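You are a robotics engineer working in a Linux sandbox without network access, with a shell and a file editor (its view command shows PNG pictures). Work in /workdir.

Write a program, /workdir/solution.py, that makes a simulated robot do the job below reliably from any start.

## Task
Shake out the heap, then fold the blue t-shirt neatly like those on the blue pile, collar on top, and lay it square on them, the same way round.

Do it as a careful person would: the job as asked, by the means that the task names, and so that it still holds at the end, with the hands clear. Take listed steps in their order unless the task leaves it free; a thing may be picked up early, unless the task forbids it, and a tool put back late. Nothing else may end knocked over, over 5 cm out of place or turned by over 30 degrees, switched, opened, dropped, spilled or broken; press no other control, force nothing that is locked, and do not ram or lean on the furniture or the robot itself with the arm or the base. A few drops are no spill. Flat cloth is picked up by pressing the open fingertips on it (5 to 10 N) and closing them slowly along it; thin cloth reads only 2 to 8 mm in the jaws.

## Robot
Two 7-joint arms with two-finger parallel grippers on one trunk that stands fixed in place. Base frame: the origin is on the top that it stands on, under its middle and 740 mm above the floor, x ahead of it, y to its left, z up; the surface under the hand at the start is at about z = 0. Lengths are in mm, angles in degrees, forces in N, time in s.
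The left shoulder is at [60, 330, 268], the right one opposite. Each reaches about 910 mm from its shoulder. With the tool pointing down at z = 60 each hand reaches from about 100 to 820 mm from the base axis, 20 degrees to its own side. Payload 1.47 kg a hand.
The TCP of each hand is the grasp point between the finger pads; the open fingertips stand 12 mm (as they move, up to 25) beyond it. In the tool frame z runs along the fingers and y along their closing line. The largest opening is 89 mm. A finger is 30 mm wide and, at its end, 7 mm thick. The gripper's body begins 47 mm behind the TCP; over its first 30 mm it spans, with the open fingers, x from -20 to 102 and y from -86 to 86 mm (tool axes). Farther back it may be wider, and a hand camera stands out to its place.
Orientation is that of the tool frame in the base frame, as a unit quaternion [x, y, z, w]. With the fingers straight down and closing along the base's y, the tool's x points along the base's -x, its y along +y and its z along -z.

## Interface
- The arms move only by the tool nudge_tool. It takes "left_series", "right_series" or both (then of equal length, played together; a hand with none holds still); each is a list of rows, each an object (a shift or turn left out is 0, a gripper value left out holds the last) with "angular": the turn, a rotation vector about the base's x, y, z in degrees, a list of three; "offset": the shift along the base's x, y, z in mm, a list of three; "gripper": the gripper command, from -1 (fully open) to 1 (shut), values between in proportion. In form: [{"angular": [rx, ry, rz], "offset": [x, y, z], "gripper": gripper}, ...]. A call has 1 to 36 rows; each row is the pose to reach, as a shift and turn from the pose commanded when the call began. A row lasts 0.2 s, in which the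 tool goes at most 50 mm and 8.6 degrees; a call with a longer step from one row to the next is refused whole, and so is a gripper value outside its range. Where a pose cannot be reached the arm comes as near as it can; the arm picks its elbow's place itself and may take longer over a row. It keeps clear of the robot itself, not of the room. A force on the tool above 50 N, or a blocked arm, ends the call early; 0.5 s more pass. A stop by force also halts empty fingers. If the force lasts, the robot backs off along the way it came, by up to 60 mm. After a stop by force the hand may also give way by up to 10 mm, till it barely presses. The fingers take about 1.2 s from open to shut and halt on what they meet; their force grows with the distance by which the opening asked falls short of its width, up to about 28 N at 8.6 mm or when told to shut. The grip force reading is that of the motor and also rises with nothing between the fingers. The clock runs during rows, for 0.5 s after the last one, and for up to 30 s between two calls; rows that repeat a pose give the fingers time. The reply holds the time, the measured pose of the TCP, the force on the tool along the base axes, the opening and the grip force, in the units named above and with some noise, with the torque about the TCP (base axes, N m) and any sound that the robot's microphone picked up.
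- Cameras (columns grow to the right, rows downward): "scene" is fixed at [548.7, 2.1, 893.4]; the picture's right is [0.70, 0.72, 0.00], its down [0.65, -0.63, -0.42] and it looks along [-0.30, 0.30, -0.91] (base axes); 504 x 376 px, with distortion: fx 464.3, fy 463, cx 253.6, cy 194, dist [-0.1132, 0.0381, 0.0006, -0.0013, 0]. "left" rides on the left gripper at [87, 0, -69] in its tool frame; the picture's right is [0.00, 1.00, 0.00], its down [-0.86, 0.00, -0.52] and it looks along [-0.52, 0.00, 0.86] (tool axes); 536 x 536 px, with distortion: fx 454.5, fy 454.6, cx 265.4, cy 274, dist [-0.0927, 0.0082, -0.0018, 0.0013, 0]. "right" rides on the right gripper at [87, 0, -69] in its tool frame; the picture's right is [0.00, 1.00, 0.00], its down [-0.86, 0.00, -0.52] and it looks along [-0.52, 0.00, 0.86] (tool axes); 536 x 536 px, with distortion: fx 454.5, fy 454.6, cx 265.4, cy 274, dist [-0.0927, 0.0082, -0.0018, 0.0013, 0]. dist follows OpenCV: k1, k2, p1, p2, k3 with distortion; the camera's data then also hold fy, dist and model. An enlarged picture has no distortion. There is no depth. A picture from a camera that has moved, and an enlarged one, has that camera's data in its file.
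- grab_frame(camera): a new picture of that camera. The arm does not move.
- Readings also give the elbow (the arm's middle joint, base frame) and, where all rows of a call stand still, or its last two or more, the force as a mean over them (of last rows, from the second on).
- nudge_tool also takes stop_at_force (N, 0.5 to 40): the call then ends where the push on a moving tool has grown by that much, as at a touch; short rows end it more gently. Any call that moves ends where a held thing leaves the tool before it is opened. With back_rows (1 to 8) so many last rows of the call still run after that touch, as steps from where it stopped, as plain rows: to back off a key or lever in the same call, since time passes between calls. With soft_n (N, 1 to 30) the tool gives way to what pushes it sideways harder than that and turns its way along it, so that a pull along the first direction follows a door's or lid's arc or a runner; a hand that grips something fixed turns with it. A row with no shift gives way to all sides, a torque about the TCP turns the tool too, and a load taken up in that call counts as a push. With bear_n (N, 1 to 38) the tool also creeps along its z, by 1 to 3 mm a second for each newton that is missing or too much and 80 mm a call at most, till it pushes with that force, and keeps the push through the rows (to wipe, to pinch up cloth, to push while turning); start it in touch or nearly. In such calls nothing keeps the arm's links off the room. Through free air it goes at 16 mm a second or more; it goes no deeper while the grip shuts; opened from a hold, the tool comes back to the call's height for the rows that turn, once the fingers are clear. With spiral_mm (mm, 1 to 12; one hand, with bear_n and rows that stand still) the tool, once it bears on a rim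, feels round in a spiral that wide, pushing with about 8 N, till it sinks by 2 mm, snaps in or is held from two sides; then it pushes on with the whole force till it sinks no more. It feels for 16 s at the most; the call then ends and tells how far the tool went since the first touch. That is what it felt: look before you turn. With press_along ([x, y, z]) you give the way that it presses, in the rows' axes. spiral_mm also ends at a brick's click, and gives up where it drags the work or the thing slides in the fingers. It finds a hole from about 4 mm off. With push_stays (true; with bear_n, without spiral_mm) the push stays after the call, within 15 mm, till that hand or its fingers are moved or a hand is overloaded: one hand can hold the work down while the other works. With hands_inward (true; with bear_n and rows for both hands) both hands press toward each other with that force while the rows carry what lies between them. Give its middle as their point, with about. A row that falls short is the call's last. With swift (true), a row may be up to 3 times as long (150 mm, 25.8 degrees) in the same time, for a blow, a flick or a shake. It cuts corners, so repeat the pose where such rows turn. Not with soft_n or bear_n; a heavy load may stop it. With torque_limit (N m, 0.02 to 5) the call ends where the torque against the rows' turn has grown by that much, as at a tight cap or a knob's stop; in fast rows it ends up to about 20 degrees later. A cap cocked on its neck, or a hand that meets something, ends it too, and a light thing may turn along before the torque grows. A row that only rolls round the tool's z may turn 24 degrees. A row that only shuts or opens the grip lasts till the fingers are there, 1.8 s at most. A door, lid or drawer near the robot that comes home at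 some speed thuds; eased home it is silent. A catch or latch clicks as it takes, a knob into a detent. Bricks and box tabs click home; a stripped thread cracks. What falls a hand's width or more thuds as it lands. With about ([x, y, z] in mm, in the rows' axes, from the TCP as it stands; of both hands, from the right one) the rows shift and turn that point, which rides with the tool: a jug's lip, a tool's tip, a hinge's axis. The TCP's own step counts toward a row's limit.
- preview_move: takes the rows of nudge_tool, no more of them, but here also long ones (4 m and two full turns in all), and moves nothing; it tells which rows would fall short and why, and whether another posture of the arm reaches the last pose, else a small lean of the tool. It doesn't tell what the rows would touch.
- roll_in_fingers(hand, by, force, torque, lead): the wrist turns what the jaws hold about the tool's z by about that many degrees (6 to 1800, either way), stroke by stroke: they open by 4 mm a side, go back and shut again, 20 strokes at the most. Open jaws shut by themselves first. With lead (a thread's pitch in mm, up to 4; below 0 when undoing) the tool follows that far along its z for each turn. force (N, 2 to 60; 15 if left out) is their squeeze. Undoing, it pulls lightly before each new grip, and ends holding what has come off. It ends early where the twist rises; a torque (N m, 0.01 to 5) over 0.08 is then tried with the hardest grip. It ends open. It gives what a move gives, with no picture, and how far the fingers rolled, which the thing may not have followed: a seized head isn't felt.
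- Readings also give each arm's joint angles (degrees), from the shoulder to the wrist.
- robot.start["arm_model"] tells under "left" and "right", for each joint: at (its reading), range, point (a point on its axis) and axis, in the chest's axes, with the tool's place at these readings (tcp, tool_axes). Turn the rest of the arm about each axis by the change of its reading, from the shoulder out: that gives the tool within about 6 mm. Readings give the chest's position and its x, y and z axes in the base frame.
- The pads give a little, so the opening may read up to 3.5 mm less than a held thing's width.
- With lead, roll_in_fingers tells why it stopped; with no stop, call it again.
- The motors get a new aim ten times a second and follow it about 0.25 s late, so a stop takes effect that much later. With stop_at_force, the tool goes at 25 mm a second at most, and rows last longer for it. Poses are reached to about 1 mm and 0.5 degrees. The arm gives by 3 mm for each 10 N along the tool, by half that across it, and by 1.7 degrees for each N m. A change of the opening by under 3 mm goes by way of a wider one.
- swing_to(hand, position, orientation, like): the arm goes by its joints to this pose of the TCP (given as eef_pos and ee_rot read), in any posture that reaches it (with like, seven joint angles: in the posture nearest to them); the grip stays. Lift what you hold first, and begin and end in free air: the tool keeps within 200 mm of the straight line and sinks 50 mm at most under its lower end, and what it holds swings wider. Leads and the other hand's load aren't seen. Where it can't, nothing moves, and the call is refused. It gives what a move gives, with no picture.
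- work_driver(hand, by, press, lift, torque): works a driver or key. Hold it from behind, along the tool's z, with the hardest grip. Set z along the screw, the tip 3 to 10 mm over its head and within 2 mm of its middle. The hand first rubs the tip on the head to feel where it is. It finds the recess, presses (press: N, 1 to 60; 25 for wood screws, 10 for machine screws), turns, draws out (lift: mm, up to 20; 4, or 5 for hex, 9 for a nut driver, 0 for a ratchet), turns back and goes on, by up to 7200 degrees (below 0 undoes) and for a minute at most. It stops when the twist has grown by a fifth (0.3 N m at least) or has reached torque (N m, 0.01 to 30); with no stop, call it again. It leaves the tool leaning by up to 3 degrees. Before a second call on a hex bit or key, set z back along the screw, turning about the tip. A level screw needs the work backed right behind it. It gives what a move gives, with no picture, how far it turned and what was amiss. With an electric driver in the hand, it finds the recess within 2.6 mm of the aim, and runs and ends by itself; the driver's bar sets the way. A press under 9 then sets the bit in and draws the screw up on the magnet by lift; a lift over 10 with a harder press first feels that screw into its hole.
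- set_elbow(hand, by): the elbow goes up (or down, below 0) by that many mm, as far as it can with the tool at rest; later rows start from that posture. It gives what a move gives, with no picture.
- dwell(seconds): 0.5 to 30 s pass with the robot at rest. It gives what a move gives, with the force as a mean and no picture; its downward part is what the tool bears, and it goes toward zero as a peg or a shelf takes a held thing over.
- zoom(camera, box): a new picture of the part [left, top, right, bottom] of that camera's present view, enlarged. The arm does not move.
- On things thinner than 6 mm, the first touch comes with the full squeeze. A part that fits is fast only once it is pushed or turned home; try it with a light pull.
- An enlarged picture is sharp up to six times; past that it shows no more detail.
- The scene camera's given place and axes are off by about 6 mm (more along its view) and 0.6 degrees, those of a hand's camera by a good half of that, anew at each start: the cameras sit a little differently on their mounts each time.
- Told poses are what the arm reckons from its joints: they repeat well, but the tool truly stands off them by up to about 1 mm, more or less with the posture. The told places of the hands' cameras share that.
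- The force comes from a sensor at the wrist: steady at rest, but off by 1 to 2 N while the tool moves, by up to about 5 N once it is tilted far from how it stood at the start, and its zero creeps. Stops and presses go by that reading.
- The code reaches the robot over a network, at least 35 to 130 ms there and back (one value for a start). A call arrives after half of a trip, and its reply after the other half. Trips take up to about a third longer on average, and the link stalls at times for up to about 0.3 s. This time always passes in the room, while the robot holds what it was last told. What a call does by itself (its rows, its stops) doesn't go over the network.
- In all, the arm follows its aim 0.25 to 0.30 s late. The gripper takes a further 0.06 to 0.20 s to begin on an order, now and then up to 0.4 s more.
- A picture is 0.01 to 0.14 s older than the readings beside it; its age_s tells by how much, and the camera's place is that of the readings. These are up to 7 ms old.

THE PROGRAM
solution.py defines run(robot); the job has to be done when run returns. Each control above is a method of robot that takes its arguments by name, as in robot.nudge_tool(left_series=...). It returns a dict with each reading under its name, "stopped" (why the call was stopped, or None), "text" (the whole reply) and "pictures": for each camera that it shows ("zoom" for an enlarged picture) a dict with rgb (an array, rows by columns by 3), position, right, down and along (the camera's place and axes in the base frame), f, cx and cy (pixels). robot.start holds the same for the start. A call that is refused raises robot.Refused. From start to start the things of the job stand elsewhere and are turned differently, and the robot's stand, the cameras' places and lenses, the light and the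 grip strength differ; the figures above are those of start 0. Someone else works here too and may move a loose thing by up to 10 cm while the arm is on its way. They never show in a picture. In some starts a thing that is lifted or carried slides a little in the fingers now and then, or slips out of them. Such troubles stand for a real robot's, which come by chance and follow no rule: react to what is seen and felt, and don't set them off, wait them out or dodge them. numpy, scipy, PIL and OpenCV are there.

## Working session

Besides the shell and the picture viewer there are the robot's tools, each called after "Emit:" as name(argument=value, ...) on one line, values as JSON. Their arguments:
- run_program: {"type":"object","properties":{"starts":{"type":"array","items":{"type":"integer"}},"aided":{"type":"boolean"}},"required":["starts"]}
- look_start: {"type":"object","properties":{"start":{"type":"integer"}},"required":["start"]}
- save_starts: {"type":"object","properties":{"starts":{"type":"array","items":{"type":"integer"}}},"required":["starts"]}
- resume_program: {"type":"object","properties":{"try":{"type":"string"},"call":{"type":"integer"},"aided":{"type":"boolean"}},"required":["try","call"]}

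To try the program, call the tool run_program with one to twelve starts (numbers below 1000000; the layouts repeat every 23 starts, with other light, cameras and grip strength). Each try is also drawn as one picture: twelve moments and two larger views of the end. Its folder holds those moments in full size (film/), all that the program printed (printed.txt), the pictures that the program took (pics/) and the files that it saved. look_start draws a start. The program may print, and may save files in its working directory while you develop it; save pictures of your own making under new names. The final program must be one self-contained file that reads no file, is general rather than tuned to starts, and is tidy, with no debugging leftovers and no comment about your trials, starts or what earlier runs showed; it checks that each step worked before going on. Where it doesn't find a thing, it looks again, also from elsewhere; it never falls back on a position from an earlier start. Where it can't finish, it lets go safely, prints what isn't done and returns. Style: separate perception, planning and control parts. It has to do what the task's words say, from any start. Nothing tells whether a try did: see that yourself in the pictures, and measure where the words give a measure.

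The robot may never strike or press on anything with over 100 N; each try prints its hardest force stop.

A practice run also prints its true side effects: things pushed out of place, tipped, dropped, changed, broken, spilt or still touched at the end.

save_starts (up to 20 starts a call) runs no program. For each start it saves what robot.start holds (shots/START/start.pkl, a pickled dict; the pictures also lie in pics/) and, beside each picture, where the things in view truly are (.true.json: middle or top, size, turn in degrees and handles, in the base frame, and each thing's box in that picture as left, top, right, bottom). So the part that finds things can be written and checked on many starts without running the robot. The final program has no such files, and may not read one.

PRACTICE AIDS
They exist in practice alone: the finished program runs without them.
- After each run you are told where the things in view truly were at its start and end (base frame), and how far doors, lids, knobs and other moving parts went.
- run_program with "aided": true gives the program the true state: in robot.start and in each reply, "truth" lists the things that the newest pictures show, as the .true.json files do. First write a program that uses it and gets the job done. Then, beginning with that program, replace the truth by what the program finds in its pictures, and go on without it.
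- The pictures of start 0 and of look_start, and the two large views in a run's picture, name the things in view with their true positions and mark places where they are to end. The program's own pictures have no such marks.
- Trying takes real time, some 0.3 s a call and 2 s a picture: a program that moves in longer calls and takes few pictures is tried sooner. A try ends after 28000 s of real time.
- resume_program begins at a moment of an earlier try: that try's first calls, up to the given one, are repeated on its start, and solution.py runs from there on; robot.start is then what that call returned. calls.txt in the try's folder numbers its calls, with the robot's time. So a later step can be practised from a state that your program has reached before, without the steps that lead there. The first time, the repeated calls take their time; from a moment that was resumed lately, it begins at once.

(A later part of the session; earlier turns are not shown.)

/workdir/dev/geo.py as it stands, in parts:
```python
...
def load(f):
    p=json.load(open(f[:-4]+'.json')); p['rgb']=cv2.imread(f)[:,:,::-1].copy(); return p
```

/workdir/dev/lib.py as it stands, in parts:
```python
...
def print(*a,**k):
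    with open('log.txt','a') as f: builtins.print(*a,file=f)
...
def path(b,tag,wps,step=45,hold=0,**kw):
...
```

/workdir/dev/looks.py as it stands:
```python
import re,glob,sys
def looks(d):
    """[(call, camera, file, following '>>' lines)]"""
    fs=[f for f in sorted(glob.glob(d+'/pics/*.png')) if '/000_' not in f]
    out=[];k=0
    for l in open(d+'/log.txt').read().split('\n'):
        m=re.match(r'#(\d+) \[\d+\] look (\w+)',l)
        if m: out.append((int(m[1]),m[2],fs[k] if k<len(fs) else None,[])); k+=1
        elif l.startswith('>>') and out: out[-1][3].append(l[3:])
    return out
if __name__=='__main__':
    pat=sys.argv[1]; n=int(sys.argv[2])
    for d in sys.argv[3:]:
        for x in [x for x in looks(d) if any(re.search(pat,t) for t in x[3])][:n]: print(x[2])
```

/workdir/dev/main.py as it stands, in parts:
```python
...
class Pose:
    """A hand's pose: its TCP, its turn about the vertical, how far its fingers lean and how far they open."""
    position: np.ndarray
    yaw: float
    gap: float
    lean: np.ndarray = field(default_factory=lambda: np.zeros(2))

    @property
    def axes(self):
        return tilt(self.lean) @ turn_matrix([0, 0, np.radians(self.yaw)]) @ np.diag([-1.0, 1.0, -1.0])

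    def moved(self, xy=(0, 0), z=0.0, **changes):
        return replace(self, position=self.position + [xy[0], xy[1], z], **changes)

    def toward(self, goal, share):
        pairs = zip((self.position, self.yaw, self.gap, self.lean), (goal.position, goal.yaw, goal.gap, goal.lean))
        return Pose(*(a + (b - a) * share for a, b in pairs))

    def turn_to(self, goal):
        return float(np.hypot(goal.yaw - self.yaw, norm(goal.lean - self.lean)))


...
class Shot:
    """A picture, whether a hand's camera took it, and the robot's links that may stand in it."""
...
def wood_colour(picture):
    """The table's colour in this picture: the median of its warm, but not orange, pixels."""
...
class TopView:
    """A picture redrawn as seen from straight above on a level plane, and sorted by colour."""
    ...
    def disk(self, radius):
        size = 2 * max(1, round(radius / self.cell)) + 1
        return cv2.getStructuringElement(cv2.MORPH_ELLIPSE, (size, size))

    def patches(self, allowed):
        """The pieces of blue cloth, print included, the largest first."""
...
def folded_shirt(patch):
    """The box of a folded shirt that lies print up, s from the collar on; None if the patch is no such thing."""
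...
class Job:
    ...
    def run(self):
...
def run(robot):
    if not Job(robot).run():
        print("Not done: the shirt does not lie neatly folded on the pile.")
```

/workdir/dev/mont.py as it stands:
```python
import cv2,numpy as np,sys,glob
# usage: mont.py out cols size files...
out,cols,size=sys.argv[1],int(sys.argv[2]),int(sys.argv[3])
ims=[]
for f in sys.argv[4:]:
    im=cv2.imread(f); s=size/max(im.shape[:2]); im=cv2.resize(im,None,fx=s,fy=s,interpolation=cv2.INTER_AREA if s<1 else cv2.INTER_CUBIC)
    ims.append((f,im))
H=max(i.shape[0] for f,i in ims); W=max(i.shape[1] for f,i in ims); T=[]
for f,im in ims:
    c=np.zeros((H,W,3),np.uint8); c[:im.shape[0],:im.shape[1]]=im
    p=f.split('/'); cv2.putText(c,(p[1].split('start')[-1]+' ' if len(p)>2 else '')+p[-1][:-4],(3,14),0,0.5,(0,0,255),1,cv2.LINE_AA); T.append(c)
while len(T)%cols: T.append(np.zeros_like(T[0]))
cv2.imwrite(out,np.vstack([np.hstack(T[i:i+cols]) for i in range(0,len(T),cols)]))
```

View /workdir/view/a.png

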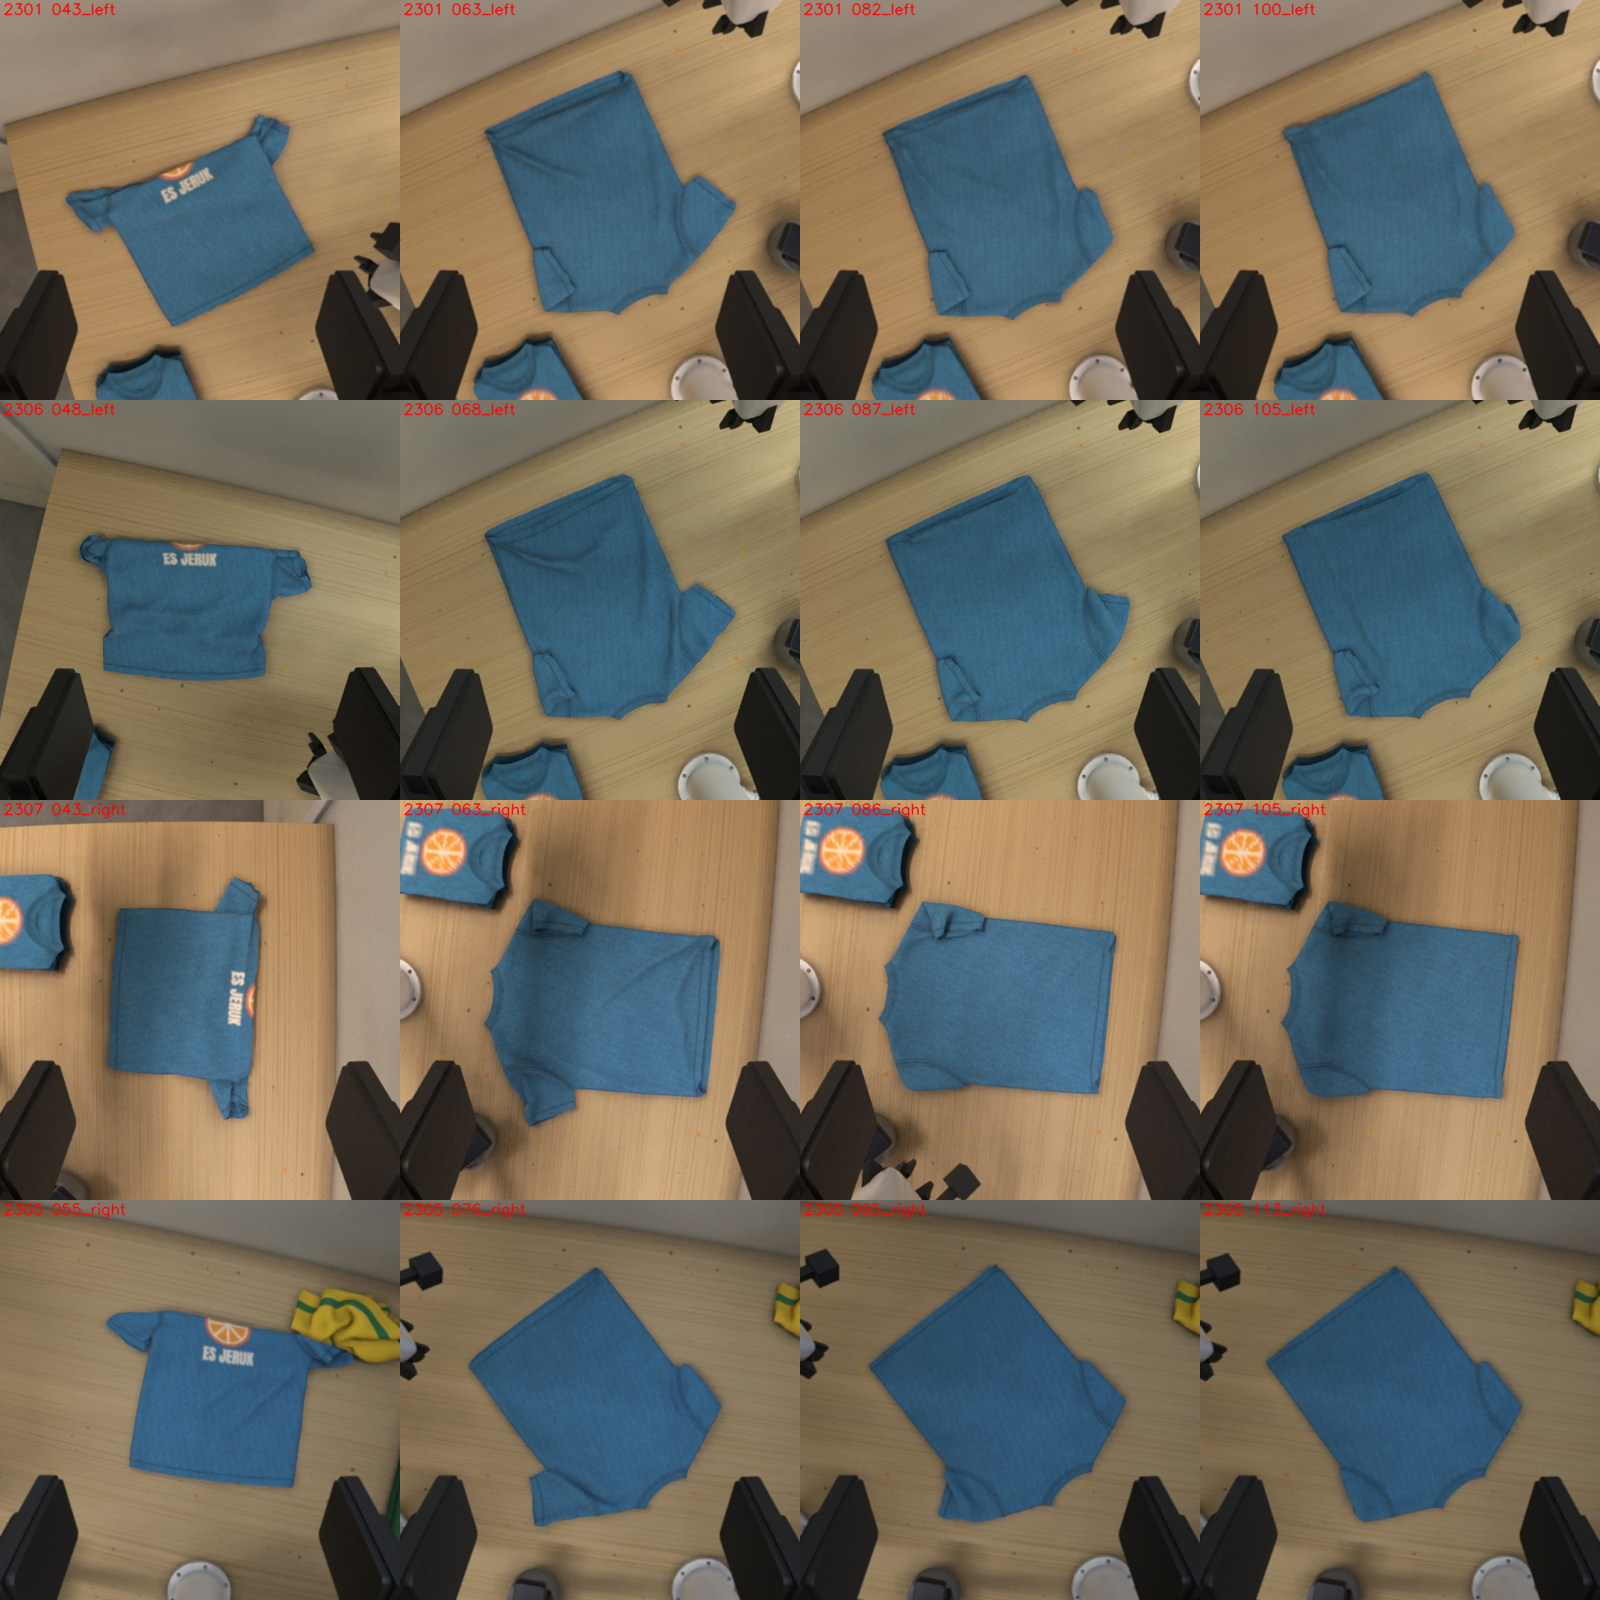

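```bash
cd /workdir; python3 dev/mont.py view/a.png 4 480 $(python3 dev/looks.py 'flat\?.*0.48 0.47|side:|half:|1.07 1.15' 4 runs/023_start2302 runs/023_start2305) runs/023_start2302/film/*11* runs/023_start2305/film/*11*; ls runs/023_start2302/film; grep -n -A28 'grips \[' runs/023_start2302/log.txt | cut -c1-260; tail -8 runs/023_start2305/log.txt | cut -c1-400
```

```text
00_0s.png
01_7s.png
02_24s.png
03_36s.png
04_50s.png
05_63s.png
06_85s.png
07_96s.png
08_111s.png
09_125s.png
10_150s.png
11_168s.png
105:>>   grips [array([433.,  74.]), array([435., -74.])]
106-#77 [621] t=147.2 nudge 1  l[352, 62, 556] g33.9 F2 r[129, 63, 240] g34.5 F0 
107-#78 [623] t=149.7 swing   l[612, -33, 169] g33.9 F0 r[129, 63, 240] g34.5 F0 l dq1 [29, 46, 0, 59, 11, 78, 71] 
108-#79 [626] t=152.2 swing   l[612, -34, 169] g33.9 F0 r[502, -147, 168] g34.5 F1 r dq7 [27, 0, -6, 131, 8, 38, -30] 
109-#80 [627] look left
110-#81 [628] look right
111-#82 [634] t=153.9 nudge 4  l[611, -33, 30] g33.9 F0 r[501, -147, 30] g34.5 F0 
112-#83 [653] t=156.3 nudge 9 ['bear_n'] l[611, -34, 27] g2.4 F7 r[504, -146, 28] g2.7 F6 
113->> pinch {'left': 2.4, 'right': 2.7}
114-#84 [676] t=159.8 nudge 14  l[356, 217, 43] g2.4 F0 r[244, 106, 43] g2.1 F0 
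115-#85 [687] t=161.8 nudge 7  l[342, 233, 164] g19.5 F0 r[229, 121, 165] g19.5 F0 
116-#86 [689] t=163.8 swing   l[370, 476, 376] g19.5 F1 r[230, 121, 166] g19.5 F0 l dq1 [-24, -51, 0, 144, 0, 55, 0] 
117-#87 [691] t=165.6 nudge 1  l[370, 476, 375] g88.8 F1 r[230, 121, 166] g19.5 F0 
118-#88 [692] look left
119-   T {'centre': [348.0, 114.0, 13.0], 'corners': [[317.0, 252.0, 6.0], [210.0, 132.0, 14.0], [357.0, -15.0, 8.0], [474.0, 102.0, 23.0]], 'top_z': 41.0, 'own_corners': [[297.0, 180.0, 9.0], [264.0, 136.0, 13.0], [356.0, 170.0, 21.0], [296.0, 105.0, 15.0]], 
120->> pile [406. 493.] 135.0 219 180 34
121-#89 swing_to REFUSED it found no way there; nothing moved
122->> Setback: the robot refused a move: it found no way there; nothing moved
123-#90 [693] look left
124->> pile [405. 493.] 135.3 218 180 34
125-#91 swing_to REFUSED it found no way there; nothing moved
126->> Setback: the robot refused a move: it found no way there; nothing moved
127-#92 [695] look left
128->> pile [406. 493.] 134.8 218 179 34
129-#93 swing_to REFUSED it found no way there; nothing moved
130->> Setback: the robot refused a move: it found no way there; nothing moved
131-#94 [696] look left
132->> pile [406. 493.] 135.2 218 180 34
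133-#95 swing_to REFUSED it found no way there; nothing moved
#180 [2036] look left
#181 [2038] look right
#182 [2048] t=356.6 nudge 4  l[506, 136, 30] g33.6 F1 r[620, 26, 30] g34.0 F0 
#183 [2090] t=359.1 nudge 9 ['bear_n'] l[507, 134, 26] g3.6 F7 r[620, 27, 27] g4.1 F6 
>> pinch {'left': 3.6, 'right': 4.1}
#184 [2176] t=362.7 nudge 15  l[253, -112, 44] g3.2 F1 r[362, -228, 44] g3.6 F1 
#185 [2226] t=364.9 nudge 7  l[238, -128, 165] g19.6 F1 r[347, -244, 164] g20.0 F0 
>> Not done: the shirt does not lie neatly folded on the pile.
```

View /workdir/view/a.png

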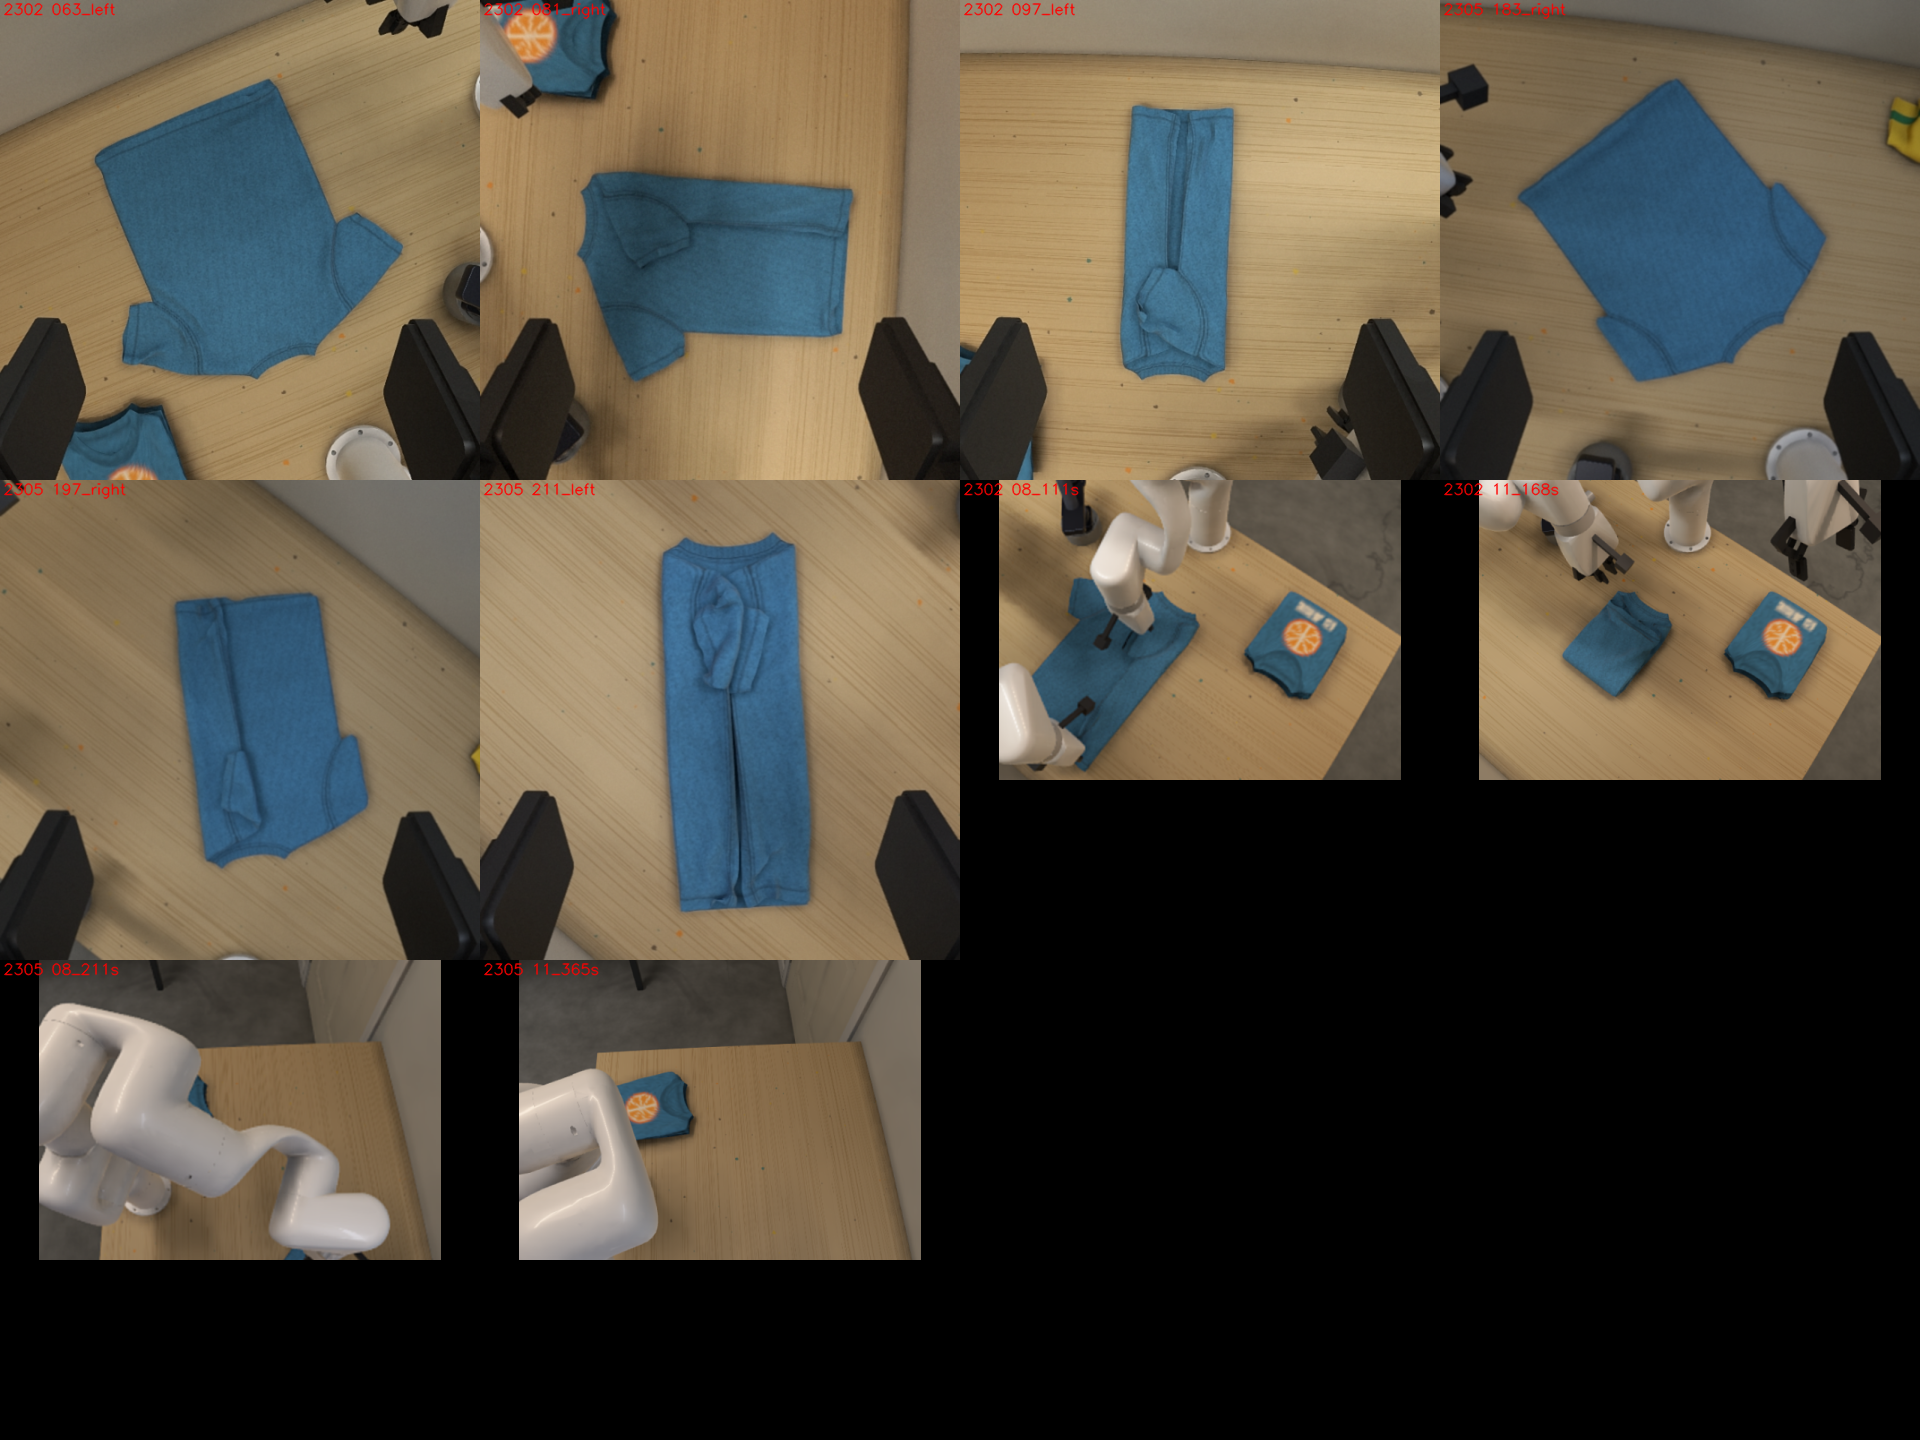

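```bash
cd /workdir; for s in 2300 2304; do sed -n 14,24p runs/023_start$s/log.txt | cut -c1-200; done; sed -n 14,60p runs/023_start2308/log.txt | cut -c1-700; python3 - <<'EOF'
import sys; sys.path.insert(0,'dev')
from looks import looks
import subprocess
fs=[]
for s in (2300,2304):
    fs+=[x[2] for x in looks(f'runs/023_start{s}')[7:9]]
fs+=['runs/023_start2300/pics/000_scene.png','runs/023_start2304/pics/000_scene.png']
import glob
fs+=sorted(glob.glob('runs/023_start2308/film/*'))[-3::2]
subprocess.run(['python3','dev/mont.py','view/a.png','4','440']+fs)
EOF
```

```text
>> table [(45, 750), (-135, 1500), (135, 252), (-45, 546)] 1
#12 [34] t=16.7 swing   l[275, 431, 375] g88.7 F1 r[389, 37, 281] g88.7 F0 l dq1 [-24, -75, 0, 151, 0, 72, 0] 
#13 [35] look left
#14 [39] t=20.6 swing   l[175, 384, 375] g88.7 F1 r[390, 36, 281] g88.7 F0 l dq161 [123, -85, 4, 138, -24, 152, 128] 
#15 [40] look left
>> Setback: the pile could not be measured
#16 [41] look scene
#17 [43] look left
#18 [43] look right
#19 [47] t=24.1 swing   l[175, 384, 375] g88.7 F1 r[390, 37, 281] g88.7 F0 l dq3 [121, -86, 5, 138, -25, 151, 4] 
#20 [49] look left
>> table [(45, 858), (-135, 1500), (135, 252), (-45, 552)] 1
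#12 [36] t=17.2 swing   l[392, 492, 376] g88.8 F1 r[384, 68, 353] g88.8 F0 l dq0 [-26, -45, 0, 142, 0, 52, 0] 
#13 [38] look left
#14 [39] t=18.6 swing   l[391, 493, 476] g88.8 F1 r[384, 68, 353] g88.8 F0 l dq0 [-25, -40, 0, 122, 0, 67, 0] 
#15 [41] look left
>> Setback: the pile is not where it was
#16 [42] look scene
#17 [43] look left
#18 [44] look right
#19 [47] t=22.2 swing   l[391, 492, 476] g88.8 F1 r[384, 68, 353] g88.8 F0 l dq1 [-26, -40, 0, 122, 0, 67, 119] 
#20 [49] look left
>> table [(45, 654), (-135, 1500), (135, 252), (-45, 552)] 1
#12 [36] t=17.5 swing   l[255, 422, 375] g88.7 F2 r[462, 3, 354] g88.7 F0 l dq1 [-24, -80, 0, 152, 0, 76, 0] 
#13 [38] look left
#14 [40] t=19.9 swing   l[246, 312, 375] g88.7 F2 r[463, 3, 354] g88.7 F1 l dq3 [44, -76, 0, 148, -28, 96, 63] 
#15 [42] look left
>> pile [294. 436.] 135.0 215 176 48
#16 [45] t=22.7 swing   l[440, 168, 375] g88.7 F2 r[463, 3, 354] g88.7 F1 l dq1 [22, -36, 0, 136, 0, 48, 0] 
#17 [46] look left
>> spread: area 29 hem None print False
>>   plan ('left', 'right') (0, 180) 5
>>   plan () () -999
>>   plan ('left', 'right') (0, 180) 14
#18 [51] t=26.7 nudge 1  l[440, 168, 375] g33.7 F2 r[463, 3, 354] g34.0 F0 
#19 [54] t=28.3 swing   l[485, 264, 168] g33.7 F0 r[463, 3, 354] g34.0 F0 l dq0 [24, -3, -15, 130, -1, 52, 7] 
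#20 [55] t=30.2 swing   l[485, 264, 168] g33.7 F0 r[471, 33, 169] g34.0 F0 r dq1 [40, 18, 1, 103, 0, 58, 44] 
#21 [57] look left
#22 [58] look right
#23 [63] t=31.9 nudge 4  l[485, 264, 30] g33.7 F2 r[471, 33, 30] g34.0 F0 
#24 [90] t=34.4 nudge 9 ['bear_n'] l[486, 263, 29] g2.9 F6 r[472, 36, 27] g1.3 F7 
>> pinch {'left': 2.9, 'right': 1.3}
#25 [101] t=35.7 nudge 3  l[486, 263, 29] g2.9 F6 r[469, 30, 50] g33.7 F1 
#26 [109] t=36.5 nudge 1  l[486, 263, 29] g2.9 F6 r[471, 42, 30] g33.7 F0 
#27 [136] t=38.9 nudge 9 ['bear_n'] l[486, 263, 29] g2.9 F6 r[473, 43, 27] g3.2 F7 
>> pinch {'right': 3.2}
#28 [171] t=43.2 nudge 18  l[-69, 59, 442] g2.9 F0 r[271, 6, 444] g3.2 F1 J[15.6, -62.4, 36.6, 103.5, 40.5, 125.6, 143.7][45.9, -11.9, 10.3, 93.5, 1.6, 97.9, -27.1] ["left hand out of reach, approached as far as the arm can: row 18 (row 18: the arm would meet the robot's body; short by 8.0 mm and 1.0 degrees)"]
#29 [179] t=44.4 nudge 6 ['stop_at_force'] l[-69, 59, 442] g2.9 F1 r[287, 5, 445] g3.2 F1 J[15.6, -62.3, 36.5, 103.5, 40.6, 125.6, 143.6][45.1, -10.3, 9.4, 91.8, 1.2, 98.0, -28.6] ["left hand out of reach, approached as far as the arm can: row 1 (row 1: the arm would meet the robot's body; short by 17.0 mm and 0.0 degrees)"]
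>> Setback: the left hand fell short of its goal
#30 [185] t=45.3 nudge 9  l[-69, 59, 442] g2.9 F1 r[287, 5, 401] g3.2 F1 J[15.6, -62.3, 36.5, 103.6, 40.7, 125.6, 143.6][44.9, -12.8, 9.5, 101.8, 1.7, 90.6, -29.0] ["left hand out of reach, approached as far as the arm can: row 1 (row 1: the arm would meet the robot's body; short by 44.0 mm and 0.0 degrees)"]
>> Setback: the left hand fell short of its goal
#31 [199] t=46.7 nudge 1  l[-69, 59, 442] g34.0 F0 r[287, 5, 400] g34.4 F1 
#32 [201] look scene
   T {'centre': [174.0, 48.0, 23.0], 'corners': [[-53.0, 79.0, 8.0], [-23.0, 38.0, 61.0], [386.0, 78.0, 2.0], [377.0, 119.0, 7.0]], 'top_z': 75.0, 'own_corners': [[48.0, 60.0, 11.0], [182.0, 57.0, 2.0], [385.0, 93.0, 1.0], [-42.0, 86.0, 1.0]], 'lies_open': 0.32, 'neck': [214.0, 99.0, 2.0]}
#33 [203] look left
#34 [205] look right
#35 swing_to REFUSED it found no way there; nothing moved
>> Setback: the robot refused a move: it found no way there; nothing moved
#36 [207] look scene
#37 [209] look left
#38 [211] look right
#39 swing_to REFUSED it found no way there; nothing moved
>> Setback: the robot refused a move: it found no way there; nothing moved
#40 [213] look scene
#41 [215] look left
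#42 [216] look right
#43 swing_to REFUSED it found no way there; nothing moved
>> Setback: the robot refused a move: it found no way there; nothing moved
#44 [219] look scene
```

View /workdir/view/a.png

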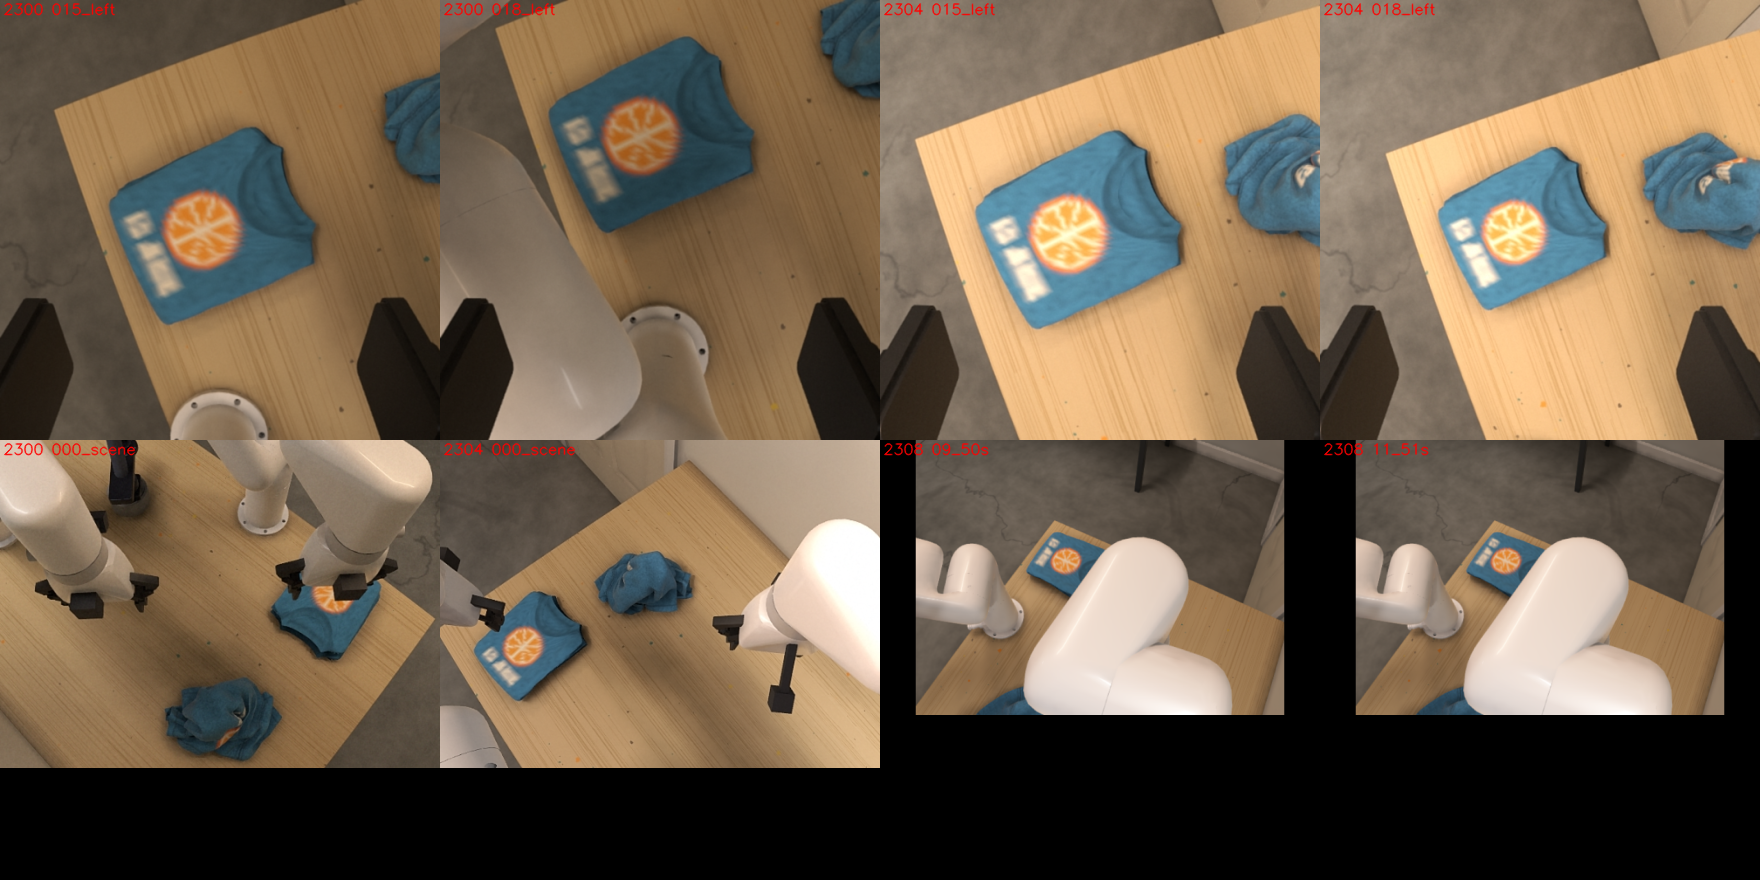

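```bash
cd /workdir/dev; cat geo.py | head -30; cat layouts.py; cat > t_p2.py <<'EOF'
import sys,numpy as np,cv2
from main import *
import geo
for f in sys.argv[1:]:
    p=geo.load(f); print(f,wood_colour(p))
    v=TopView(Shot(p,'scene' not in f),p['position'][:2],260,30,1.5)
    for q in v.patches(np.ones(v.seen.shape,bool)):
        print('  ',round(q.area),q.whole,len(q.emblem)*2.25,len(q.lettering)*2.25,folded_shirt(q))
EOF
python3 t_p2.py ../runs/023_start2304/pics/01[58]_left.png ../runs/023_start2300/pics/01[58]_left.png
```

```text
import numpy as np, cv2
def project(p,P):
    P=np.asarray(P,float); d=P-np.asarray(p['position'])
    z=d@np.asarray(p['along']); x=d@np.asarray(p['right'])/z; y=d@np.asarray(p['down'])/z
    k=p.get('dist'); r2=x*x+y*y
    ok=(z>1)&(r2<1.2)
    if k is not None:
        g=1+k[0]*r2+k[1]*r2*r2+k[4]*r2**3
        x,y=x*g+2*k[2]*x*y+k[3]*(r2+2*x*x), y*g+k[2]*(r2+2*y*y)+2*k[3]*x*y
    u=p['f']*x+p['cx']; v=p.get('fy',p['f'])*y+p['cy']
    return np.stack([np.where(ok,u,-1e4),np.where(ok,v,-1e4)],-1)
def ortho(p,x0,x1,y0,y1,res,z=0):
    xs=np.arange(x1,x0,-res); ys=np.arange(y1,y0,-res)
    X,Y=np.meshgrid(xs,ys,indexing='ij')
    uv=project(p,np.stack([X,Y,np.full_like(X,z,dtype=float)],-1)).astype(np.float32)
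    im=cv2.remap(p['rgb'],uv[...,0],uv[...,1],cv2.INTER_LINEAR)
    h,w=p['rgb'].shape[:2]
    return im,(uv[...,0]>=0)&(uv[...,0]<w-1)&(uv[...,1]>=0)&(uv[...,1]<h-1)
import json
def load(f):
    p=json.load(open(f[:-4]+'.json')); p['rgb']=cv2.imread(f)[:,:,::-1].copy(); return p
import sys,glob,time,json,pickle; sys.path.insert(0,'/workdir/dev')
from main import *
def layout(n):
    st=pickle.load(open(f'/workdir/shots/{n}/start.pkl','rb')); tr=[]
    for f in glob.glob(f'/workdir/shots/{n}/pics/*.true.json'): tr+=json.load(open(f))['things']
    top=[t for t in tr if t['name'].startswith('folded') and t['centre'][2]>25][0]; heap=[t for t in tr if t['name']=='blue t-shirt'][0]
    a=top['yaw']-90; c=np.array(top['centre'][:2]); pile=Box(Frame(c-108*direction(a),a),216,178,42)
    if n==3: E=[(45,462),(-135,342),(135,900),(-45,852)]; W=[1]
    elif n==5: E=[(0,750),(180,48),(90,756),(-90,714)]; W=[0]
    else: E=[(45,c@direction(45)+200),(-135,600),(135,246),(-45,550)]; W=[3]
    E=[(direction(a),o) for a,o in E]
    pl=ArmPlanner(st); pl.table=Table(E,[E[i] for i in W])
    return st,pl,pile,heap
def aw(p): return np.round([p@direction(45),550-p@direction(-45)]).astype(int).tolist()
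if __name__=='__main__':
    for n in range(23):
        st,pl,pile,heap=layout(n); t=time.time(); W=WorkplaceFinder(pl,pile); a=W.for_shaking(); b=W.for_folding()
        print(n,round(time.time()-t,1),'sep',round(norm(np.array(st['left_eef_pos'])-st['right_eef_pos'])),'pile',aw(pile.centre),'|',' | '.join(f"{aw(w.frame.origin) if n not in(3,5) else w.frame.origin.round()} {wrap(w.frame.angle):.0f} m{w.margin:.0f}" for w in a+b))
../runs/023_start2304/pics/015_left.png [230. 179. 120.]
   38016 True 0.0 10138.5 None
   14688 False 0.0 310.5 None
../runs/023_start2304/pics/018_left.png [238. 185. 125.]
   37960 True 0.0 10062.0 None
   18965 False 9.0 594.0 None
../runs/023_start2300/pics/015_left.png [149. 113.  72.]
   38502 True 4664.25 2535.75 Box(frame=Frame(origin=array([392.38823663, 381.59969191]), angle=np.float64(140.01609318682986)), length=np.float64(222.901764004166), width=np.float64(182.53887873488287), height=30)
   6784 False 0.0 0.0 None
../runs/023_start2300/pics/018_left.png [132. 101.  65.]
   38230 True 5256.0 2436.75 Box(frame=Frame(origin=array([392.8150962 , 384.06171763]), angle=np.float64(139.25188824662953)), length=np.float64(222.29738302061753), width=np.float64(181.94507373282437), height=30)
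```

```bash
cd /workdir/dev; cat > t_col.py <<'EOF'
import sys,glob,numpy as np,cv2
from main import *
import geo,looks
fs=[]
for d in sorted(glob.glob('../runs/02[23]_start*')):
    L=looks.looks(d)
    if len(L)>7: fs.append(L[7][2])
for f in fs:
    p=geo.load(f); w=wood_colour(p)
    v=TopView(Shot(p,True),p['position'][:2],200,30,1.5)
    q=v.patches(np.ones(v.seen.shape,bool))[0]
    marks=(q.mask&~v.blue&(q.depth>5)).astype(np.uint8)
    marks=ndimage.binary_fill_holes(marks).astype(np.uint8)
    disc=cv2.morphologyEx(marks,cv2.MORPH_OPEN,v.disk(22))>0
    rest=(marks>0)&~(cv2.dilate(disc.astype(np.uint8),v.disk(6))>0)
    r,g,b=np.moveaxis(v.rgb/w,-1,0)
    wood=v.seen&(abs(v.warmth)<0.15)
    print(f[8:22],w,'disc',disc.sum()*2.25,'warm',np.percentile(v.warmth[disc],[25,50,75,90]).round(2),'r/g',np.percentile((r/g)[disc],[50,75,90]).round(2),'rest',rest.sum()*2.25,np.percentile(v.warmth[rest],[50,90]).round(2),np.percentile(r[rest],[25,75]).round(2),'blue',np.percentile(v.warmth[q.mask&v.blue],[50,95]).round(2),np.percentile((g/r)[q.mask&v.blue],[5,50]).round(2))
EOF
python3 t_col.py
```

```text
022_start2300/ [149. 113.  72.] disc 7575.75 warm [-0.1   0.1   0.36  0.73] r/g [1.11 1.21 1.28] rest 2436.75 [-0.5  -0.42] [1.04 1.27] blue [-1.35 -0.91] [1.53 2.14]
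022_start2303/ [196. 155. 101.] disc 7436.25 warm [-0.07  0.13  0.38  0.73] r/g [1.13 1.23 1.3 ] rest 2493.0 [-0.45 -0.37] [0.92 1.15] blue [-1.28 -0.9 ] [1.53 2.05]
022_start2305/ [170. 140.  99.] disc 7461.0 warm [-0.08  0.11  0.36  0.69] r/g [1.12 1.22 1.29] rest 2443.5 [-0.48 -0.39] [1.02 1.25] blue [-1.32 -0.91] [1.54 2.11]
022_start2317/ [168. 134.  94.] disc 7407.0 warm [-0.04  0.16  0.42  0.77] r/g [1.14 1.24 1.32] rest 2470.5 [-0.44 -0.36] [0.96 1.19] blue [-1.29 -0.89] [1.55 2.09]
023_start2300/ [149. 113.  72.] disc 7611.75 warm [-0.1   0.09  0.36  0.72] r/g [1.11 1.21 1.28] rest 2434.5 [-0.5  -0.42] [1.04 1.27] blue [-1.35 -0.91] [1.53 2.14]
023_start2301/ [173. 138.  95.] disc 7330.5 warm [-0.07  0.12  0.36  0.71] r/g [1.13 1.22 1.29] rest 2468.25 [-0.45 -0.37] [0.99 1.24] blue [-1.29 -0.9 ] [1.53 2.07]
023_start2302/ [159. 130.  89.] disc 7409.25 warm [-0.06  0.14  0.4   0.76] r/g [1.13 1.24 1.31] rest 2468.25 [-0.46 -0.38] [1.03 1.28] blue [-1.31 -0.9 ] [1.55 2.11]
023_start2304/ [230. 179. 120.] disc 7573.5 warm [-0.26 -0.08  0.13  0.34] r/g [0.97 1.05 1.13] rest 2607.75 [-0.5  -0.47] [0.94 1.11] blue [-1.27 -0.9 ] [1.53 2.04]
023_start2305/ [170. 140.  99.] disc 7461.0 warm [-0.08  0.11  0.36  0.69] r/g [1.12 1.22 1.29] rest 2441.25 [-0.48 -0.39] [1.02 1.25] blue [-1.32 -0.91] [1.54 2.11]
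023_start2306/ [148. 127.  89.] disc 7346.25 warm [-0.05  0.14  0.41  0.76] r/g [1.13 1.24 1.31] rest 2421.0 [-0.45 -0.37] [0.99 1.23] blue [-1.32 -0.9 ] [1.54 2.12]
023_start2307/ [171. 136.  94.] disc 7191.0 warm [-0.08  0.1   0.35  0.7 ] r/g [1.12 1.22 1.29] rest 2389.5 [-0.47 -0.39] [0.99 1.22] blue [-1.31 -0.91] [1.54 2.09]
023_start2308/ [150. 118.  78.] disc 7769.25 warm [-0.07  0.11  0.35  0.7 ] r/g [1.11 1.21 1.28] rest 2529.0 [-0.46 -0.38] [1.01 1.24] blue [-1.32 -0.88] [1.52 2.12]
```

```bash
cd /workdir; python3 - <<'EOF'
import sys; sys.path.insert(0,'dev')
from looks import looks
import subprocess
fs=[]
for d in ('023_start2305','022_start2303','023_start2302'):
    fs+=[x[2] for x in looks(f'runs/{d}')[:7]]
subprocess.run(['python3','dev/mont.py','view/a.png','7','280']+fs)
EOF
python3 -c "
import pickle
s=pickle.load(open('shots/0/start.pkl','rb'));print(s['arm_model']['left']['range'])"; ls shots | wc -l; cat dev/mock.py | head -70
```

```text
[[-175.0, 175.0], [-116.0, 118.0], [-175.0, 175.0], [-3.0, 181.0], [-175.0, 175.0], [-95.0, 178.0], [-175.0, 175.0]]
23
from layouts import *
import main
from geo import load
class Fake:
    class Refused(Exception): pass
    def __init__(s,st,pl):
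        s.start=st; s.pl=pl; s.st={h:pl.arms[h].stance(np.array(st[h+'_joint angles'])) for h in HANDS}; s.g={h:89 for h in HANDS}; s.t=0; s.minm=999; s.log=True
    def reply(s):
        r={'stopped':None}
        for h in HANDS:
            r.update({h+'_eef_pos':s.st[h].tcp.tolist(),h+'_ee_rot':Rotation.from_matrix(s.st[h].axes).as_quat().tolist(),h+'_joint angles':s.st[h].joints.tolist(),h+'_finger_gap':max(s.g[h],4),h+'_wrist_force':[0,0,0]})
        return r
    def nudge_tool(s,**k):
        o=dict(s.st); n=max(len(k.get(h+'_series',[])) for h in HANDS); m=999; assert n<=36; prev={h:(np.zeros(3),np.eye(3)) for h in HANDS}
        for i in range(n):
            for h in HANDS:
                if h+'_series' in k:
                    r=k[h+'_series'][i]; off=np.array(r.get('offset',[0,0,0])); M=turn_matrix(np.radians(r.get('angular',[0,0,0]))); f=3 if k.get('swift') else 1
                    assert norm(off-prev[h][0])<=50*f and np.degrees(norm(turn_vector(M@prev[h][1].T)))<=8.6*f; prev[h]=(off,M)
                    P=type('P',(),dict(position=o[h].tcp+off,axes=M@o[h].axes)); s.st[h],miss=s.pl.arms[h].approach(s.st[h],P,rounds=20); s.g[h]=(1-r['gripper'])*44.5
                    m=min(m,s.pl.margin(h,s.st[h],s.g[h]))
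            m=min(m,s.st['left'].body(s.g['left']).gap_to(s.st['right'].body(s.g['right'])))
        s.t+=n*.2+.5; s.minm=min(s.minm,m)
        if s.log: print(f'   nudge {n} m{m:.0f}',[s.st[h].tcp.round().astype(int).tolist() for h in HANDS])
        return s.reply()
    def swing_to(s,hand,position,orientation,like):
        d=np.abs(s.st[hand].joints-like).max(); s.t+=.8+d/48; s.st[hand]=s.pl.arms[hand].stance(np.array(like))
        if s.log: print('   swing',hand,round(d),np.round(position).astype(int).tolist(),np.round(like).astype(int).tolist())
        return s.reply()
    def grab_frame(s,camera): return {'pictures':{camera:s.pic}}
if __name__=='__main__':
    st,pl,pile,heap=layout(2); R=Fake(st,pl); J=Job(R); J.planner.table=pl.table; J.pile=pile; J.shakes=1
    main.differs=lambda *a:False; J.measure_pile=lambda:None
    osh=J.hands.shot; J.hands.shot=lambda c:Shot(R.pic,False)
    J.region=surroundings(np.array([[400.,100]]),200)
    def do(stage,f):
        R.pic=load('/workdir/runs/'+f); J.patch=None; t=time.time(); n=stage(); print('==',f,'->',n and n.__name__,round(time.time()-t,1),'t',round(R.t))
    g=lambda d:sorted(glob.glob(f'/workdir/runs/{d}/pics/*left.png'))
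    J.shakes=0; do(J.spread,'020_start2302/pics/007_right.png')
    do(J.spread,'019_start531/pics/017_left.png'); do(J.spread,'019_start531/pics/031_left.png'); do(J.fold_side,'019_start531/pics/031_left.png')
    a=g('012_start71'); print(a); do(J.fold_side,a[-2][14:]); do(J.fold_half,a[-1][14:]); a=g('017_start71'); do(J.transfer,a[-2][14:]); do(J.inspect,a[-1][14:])
```

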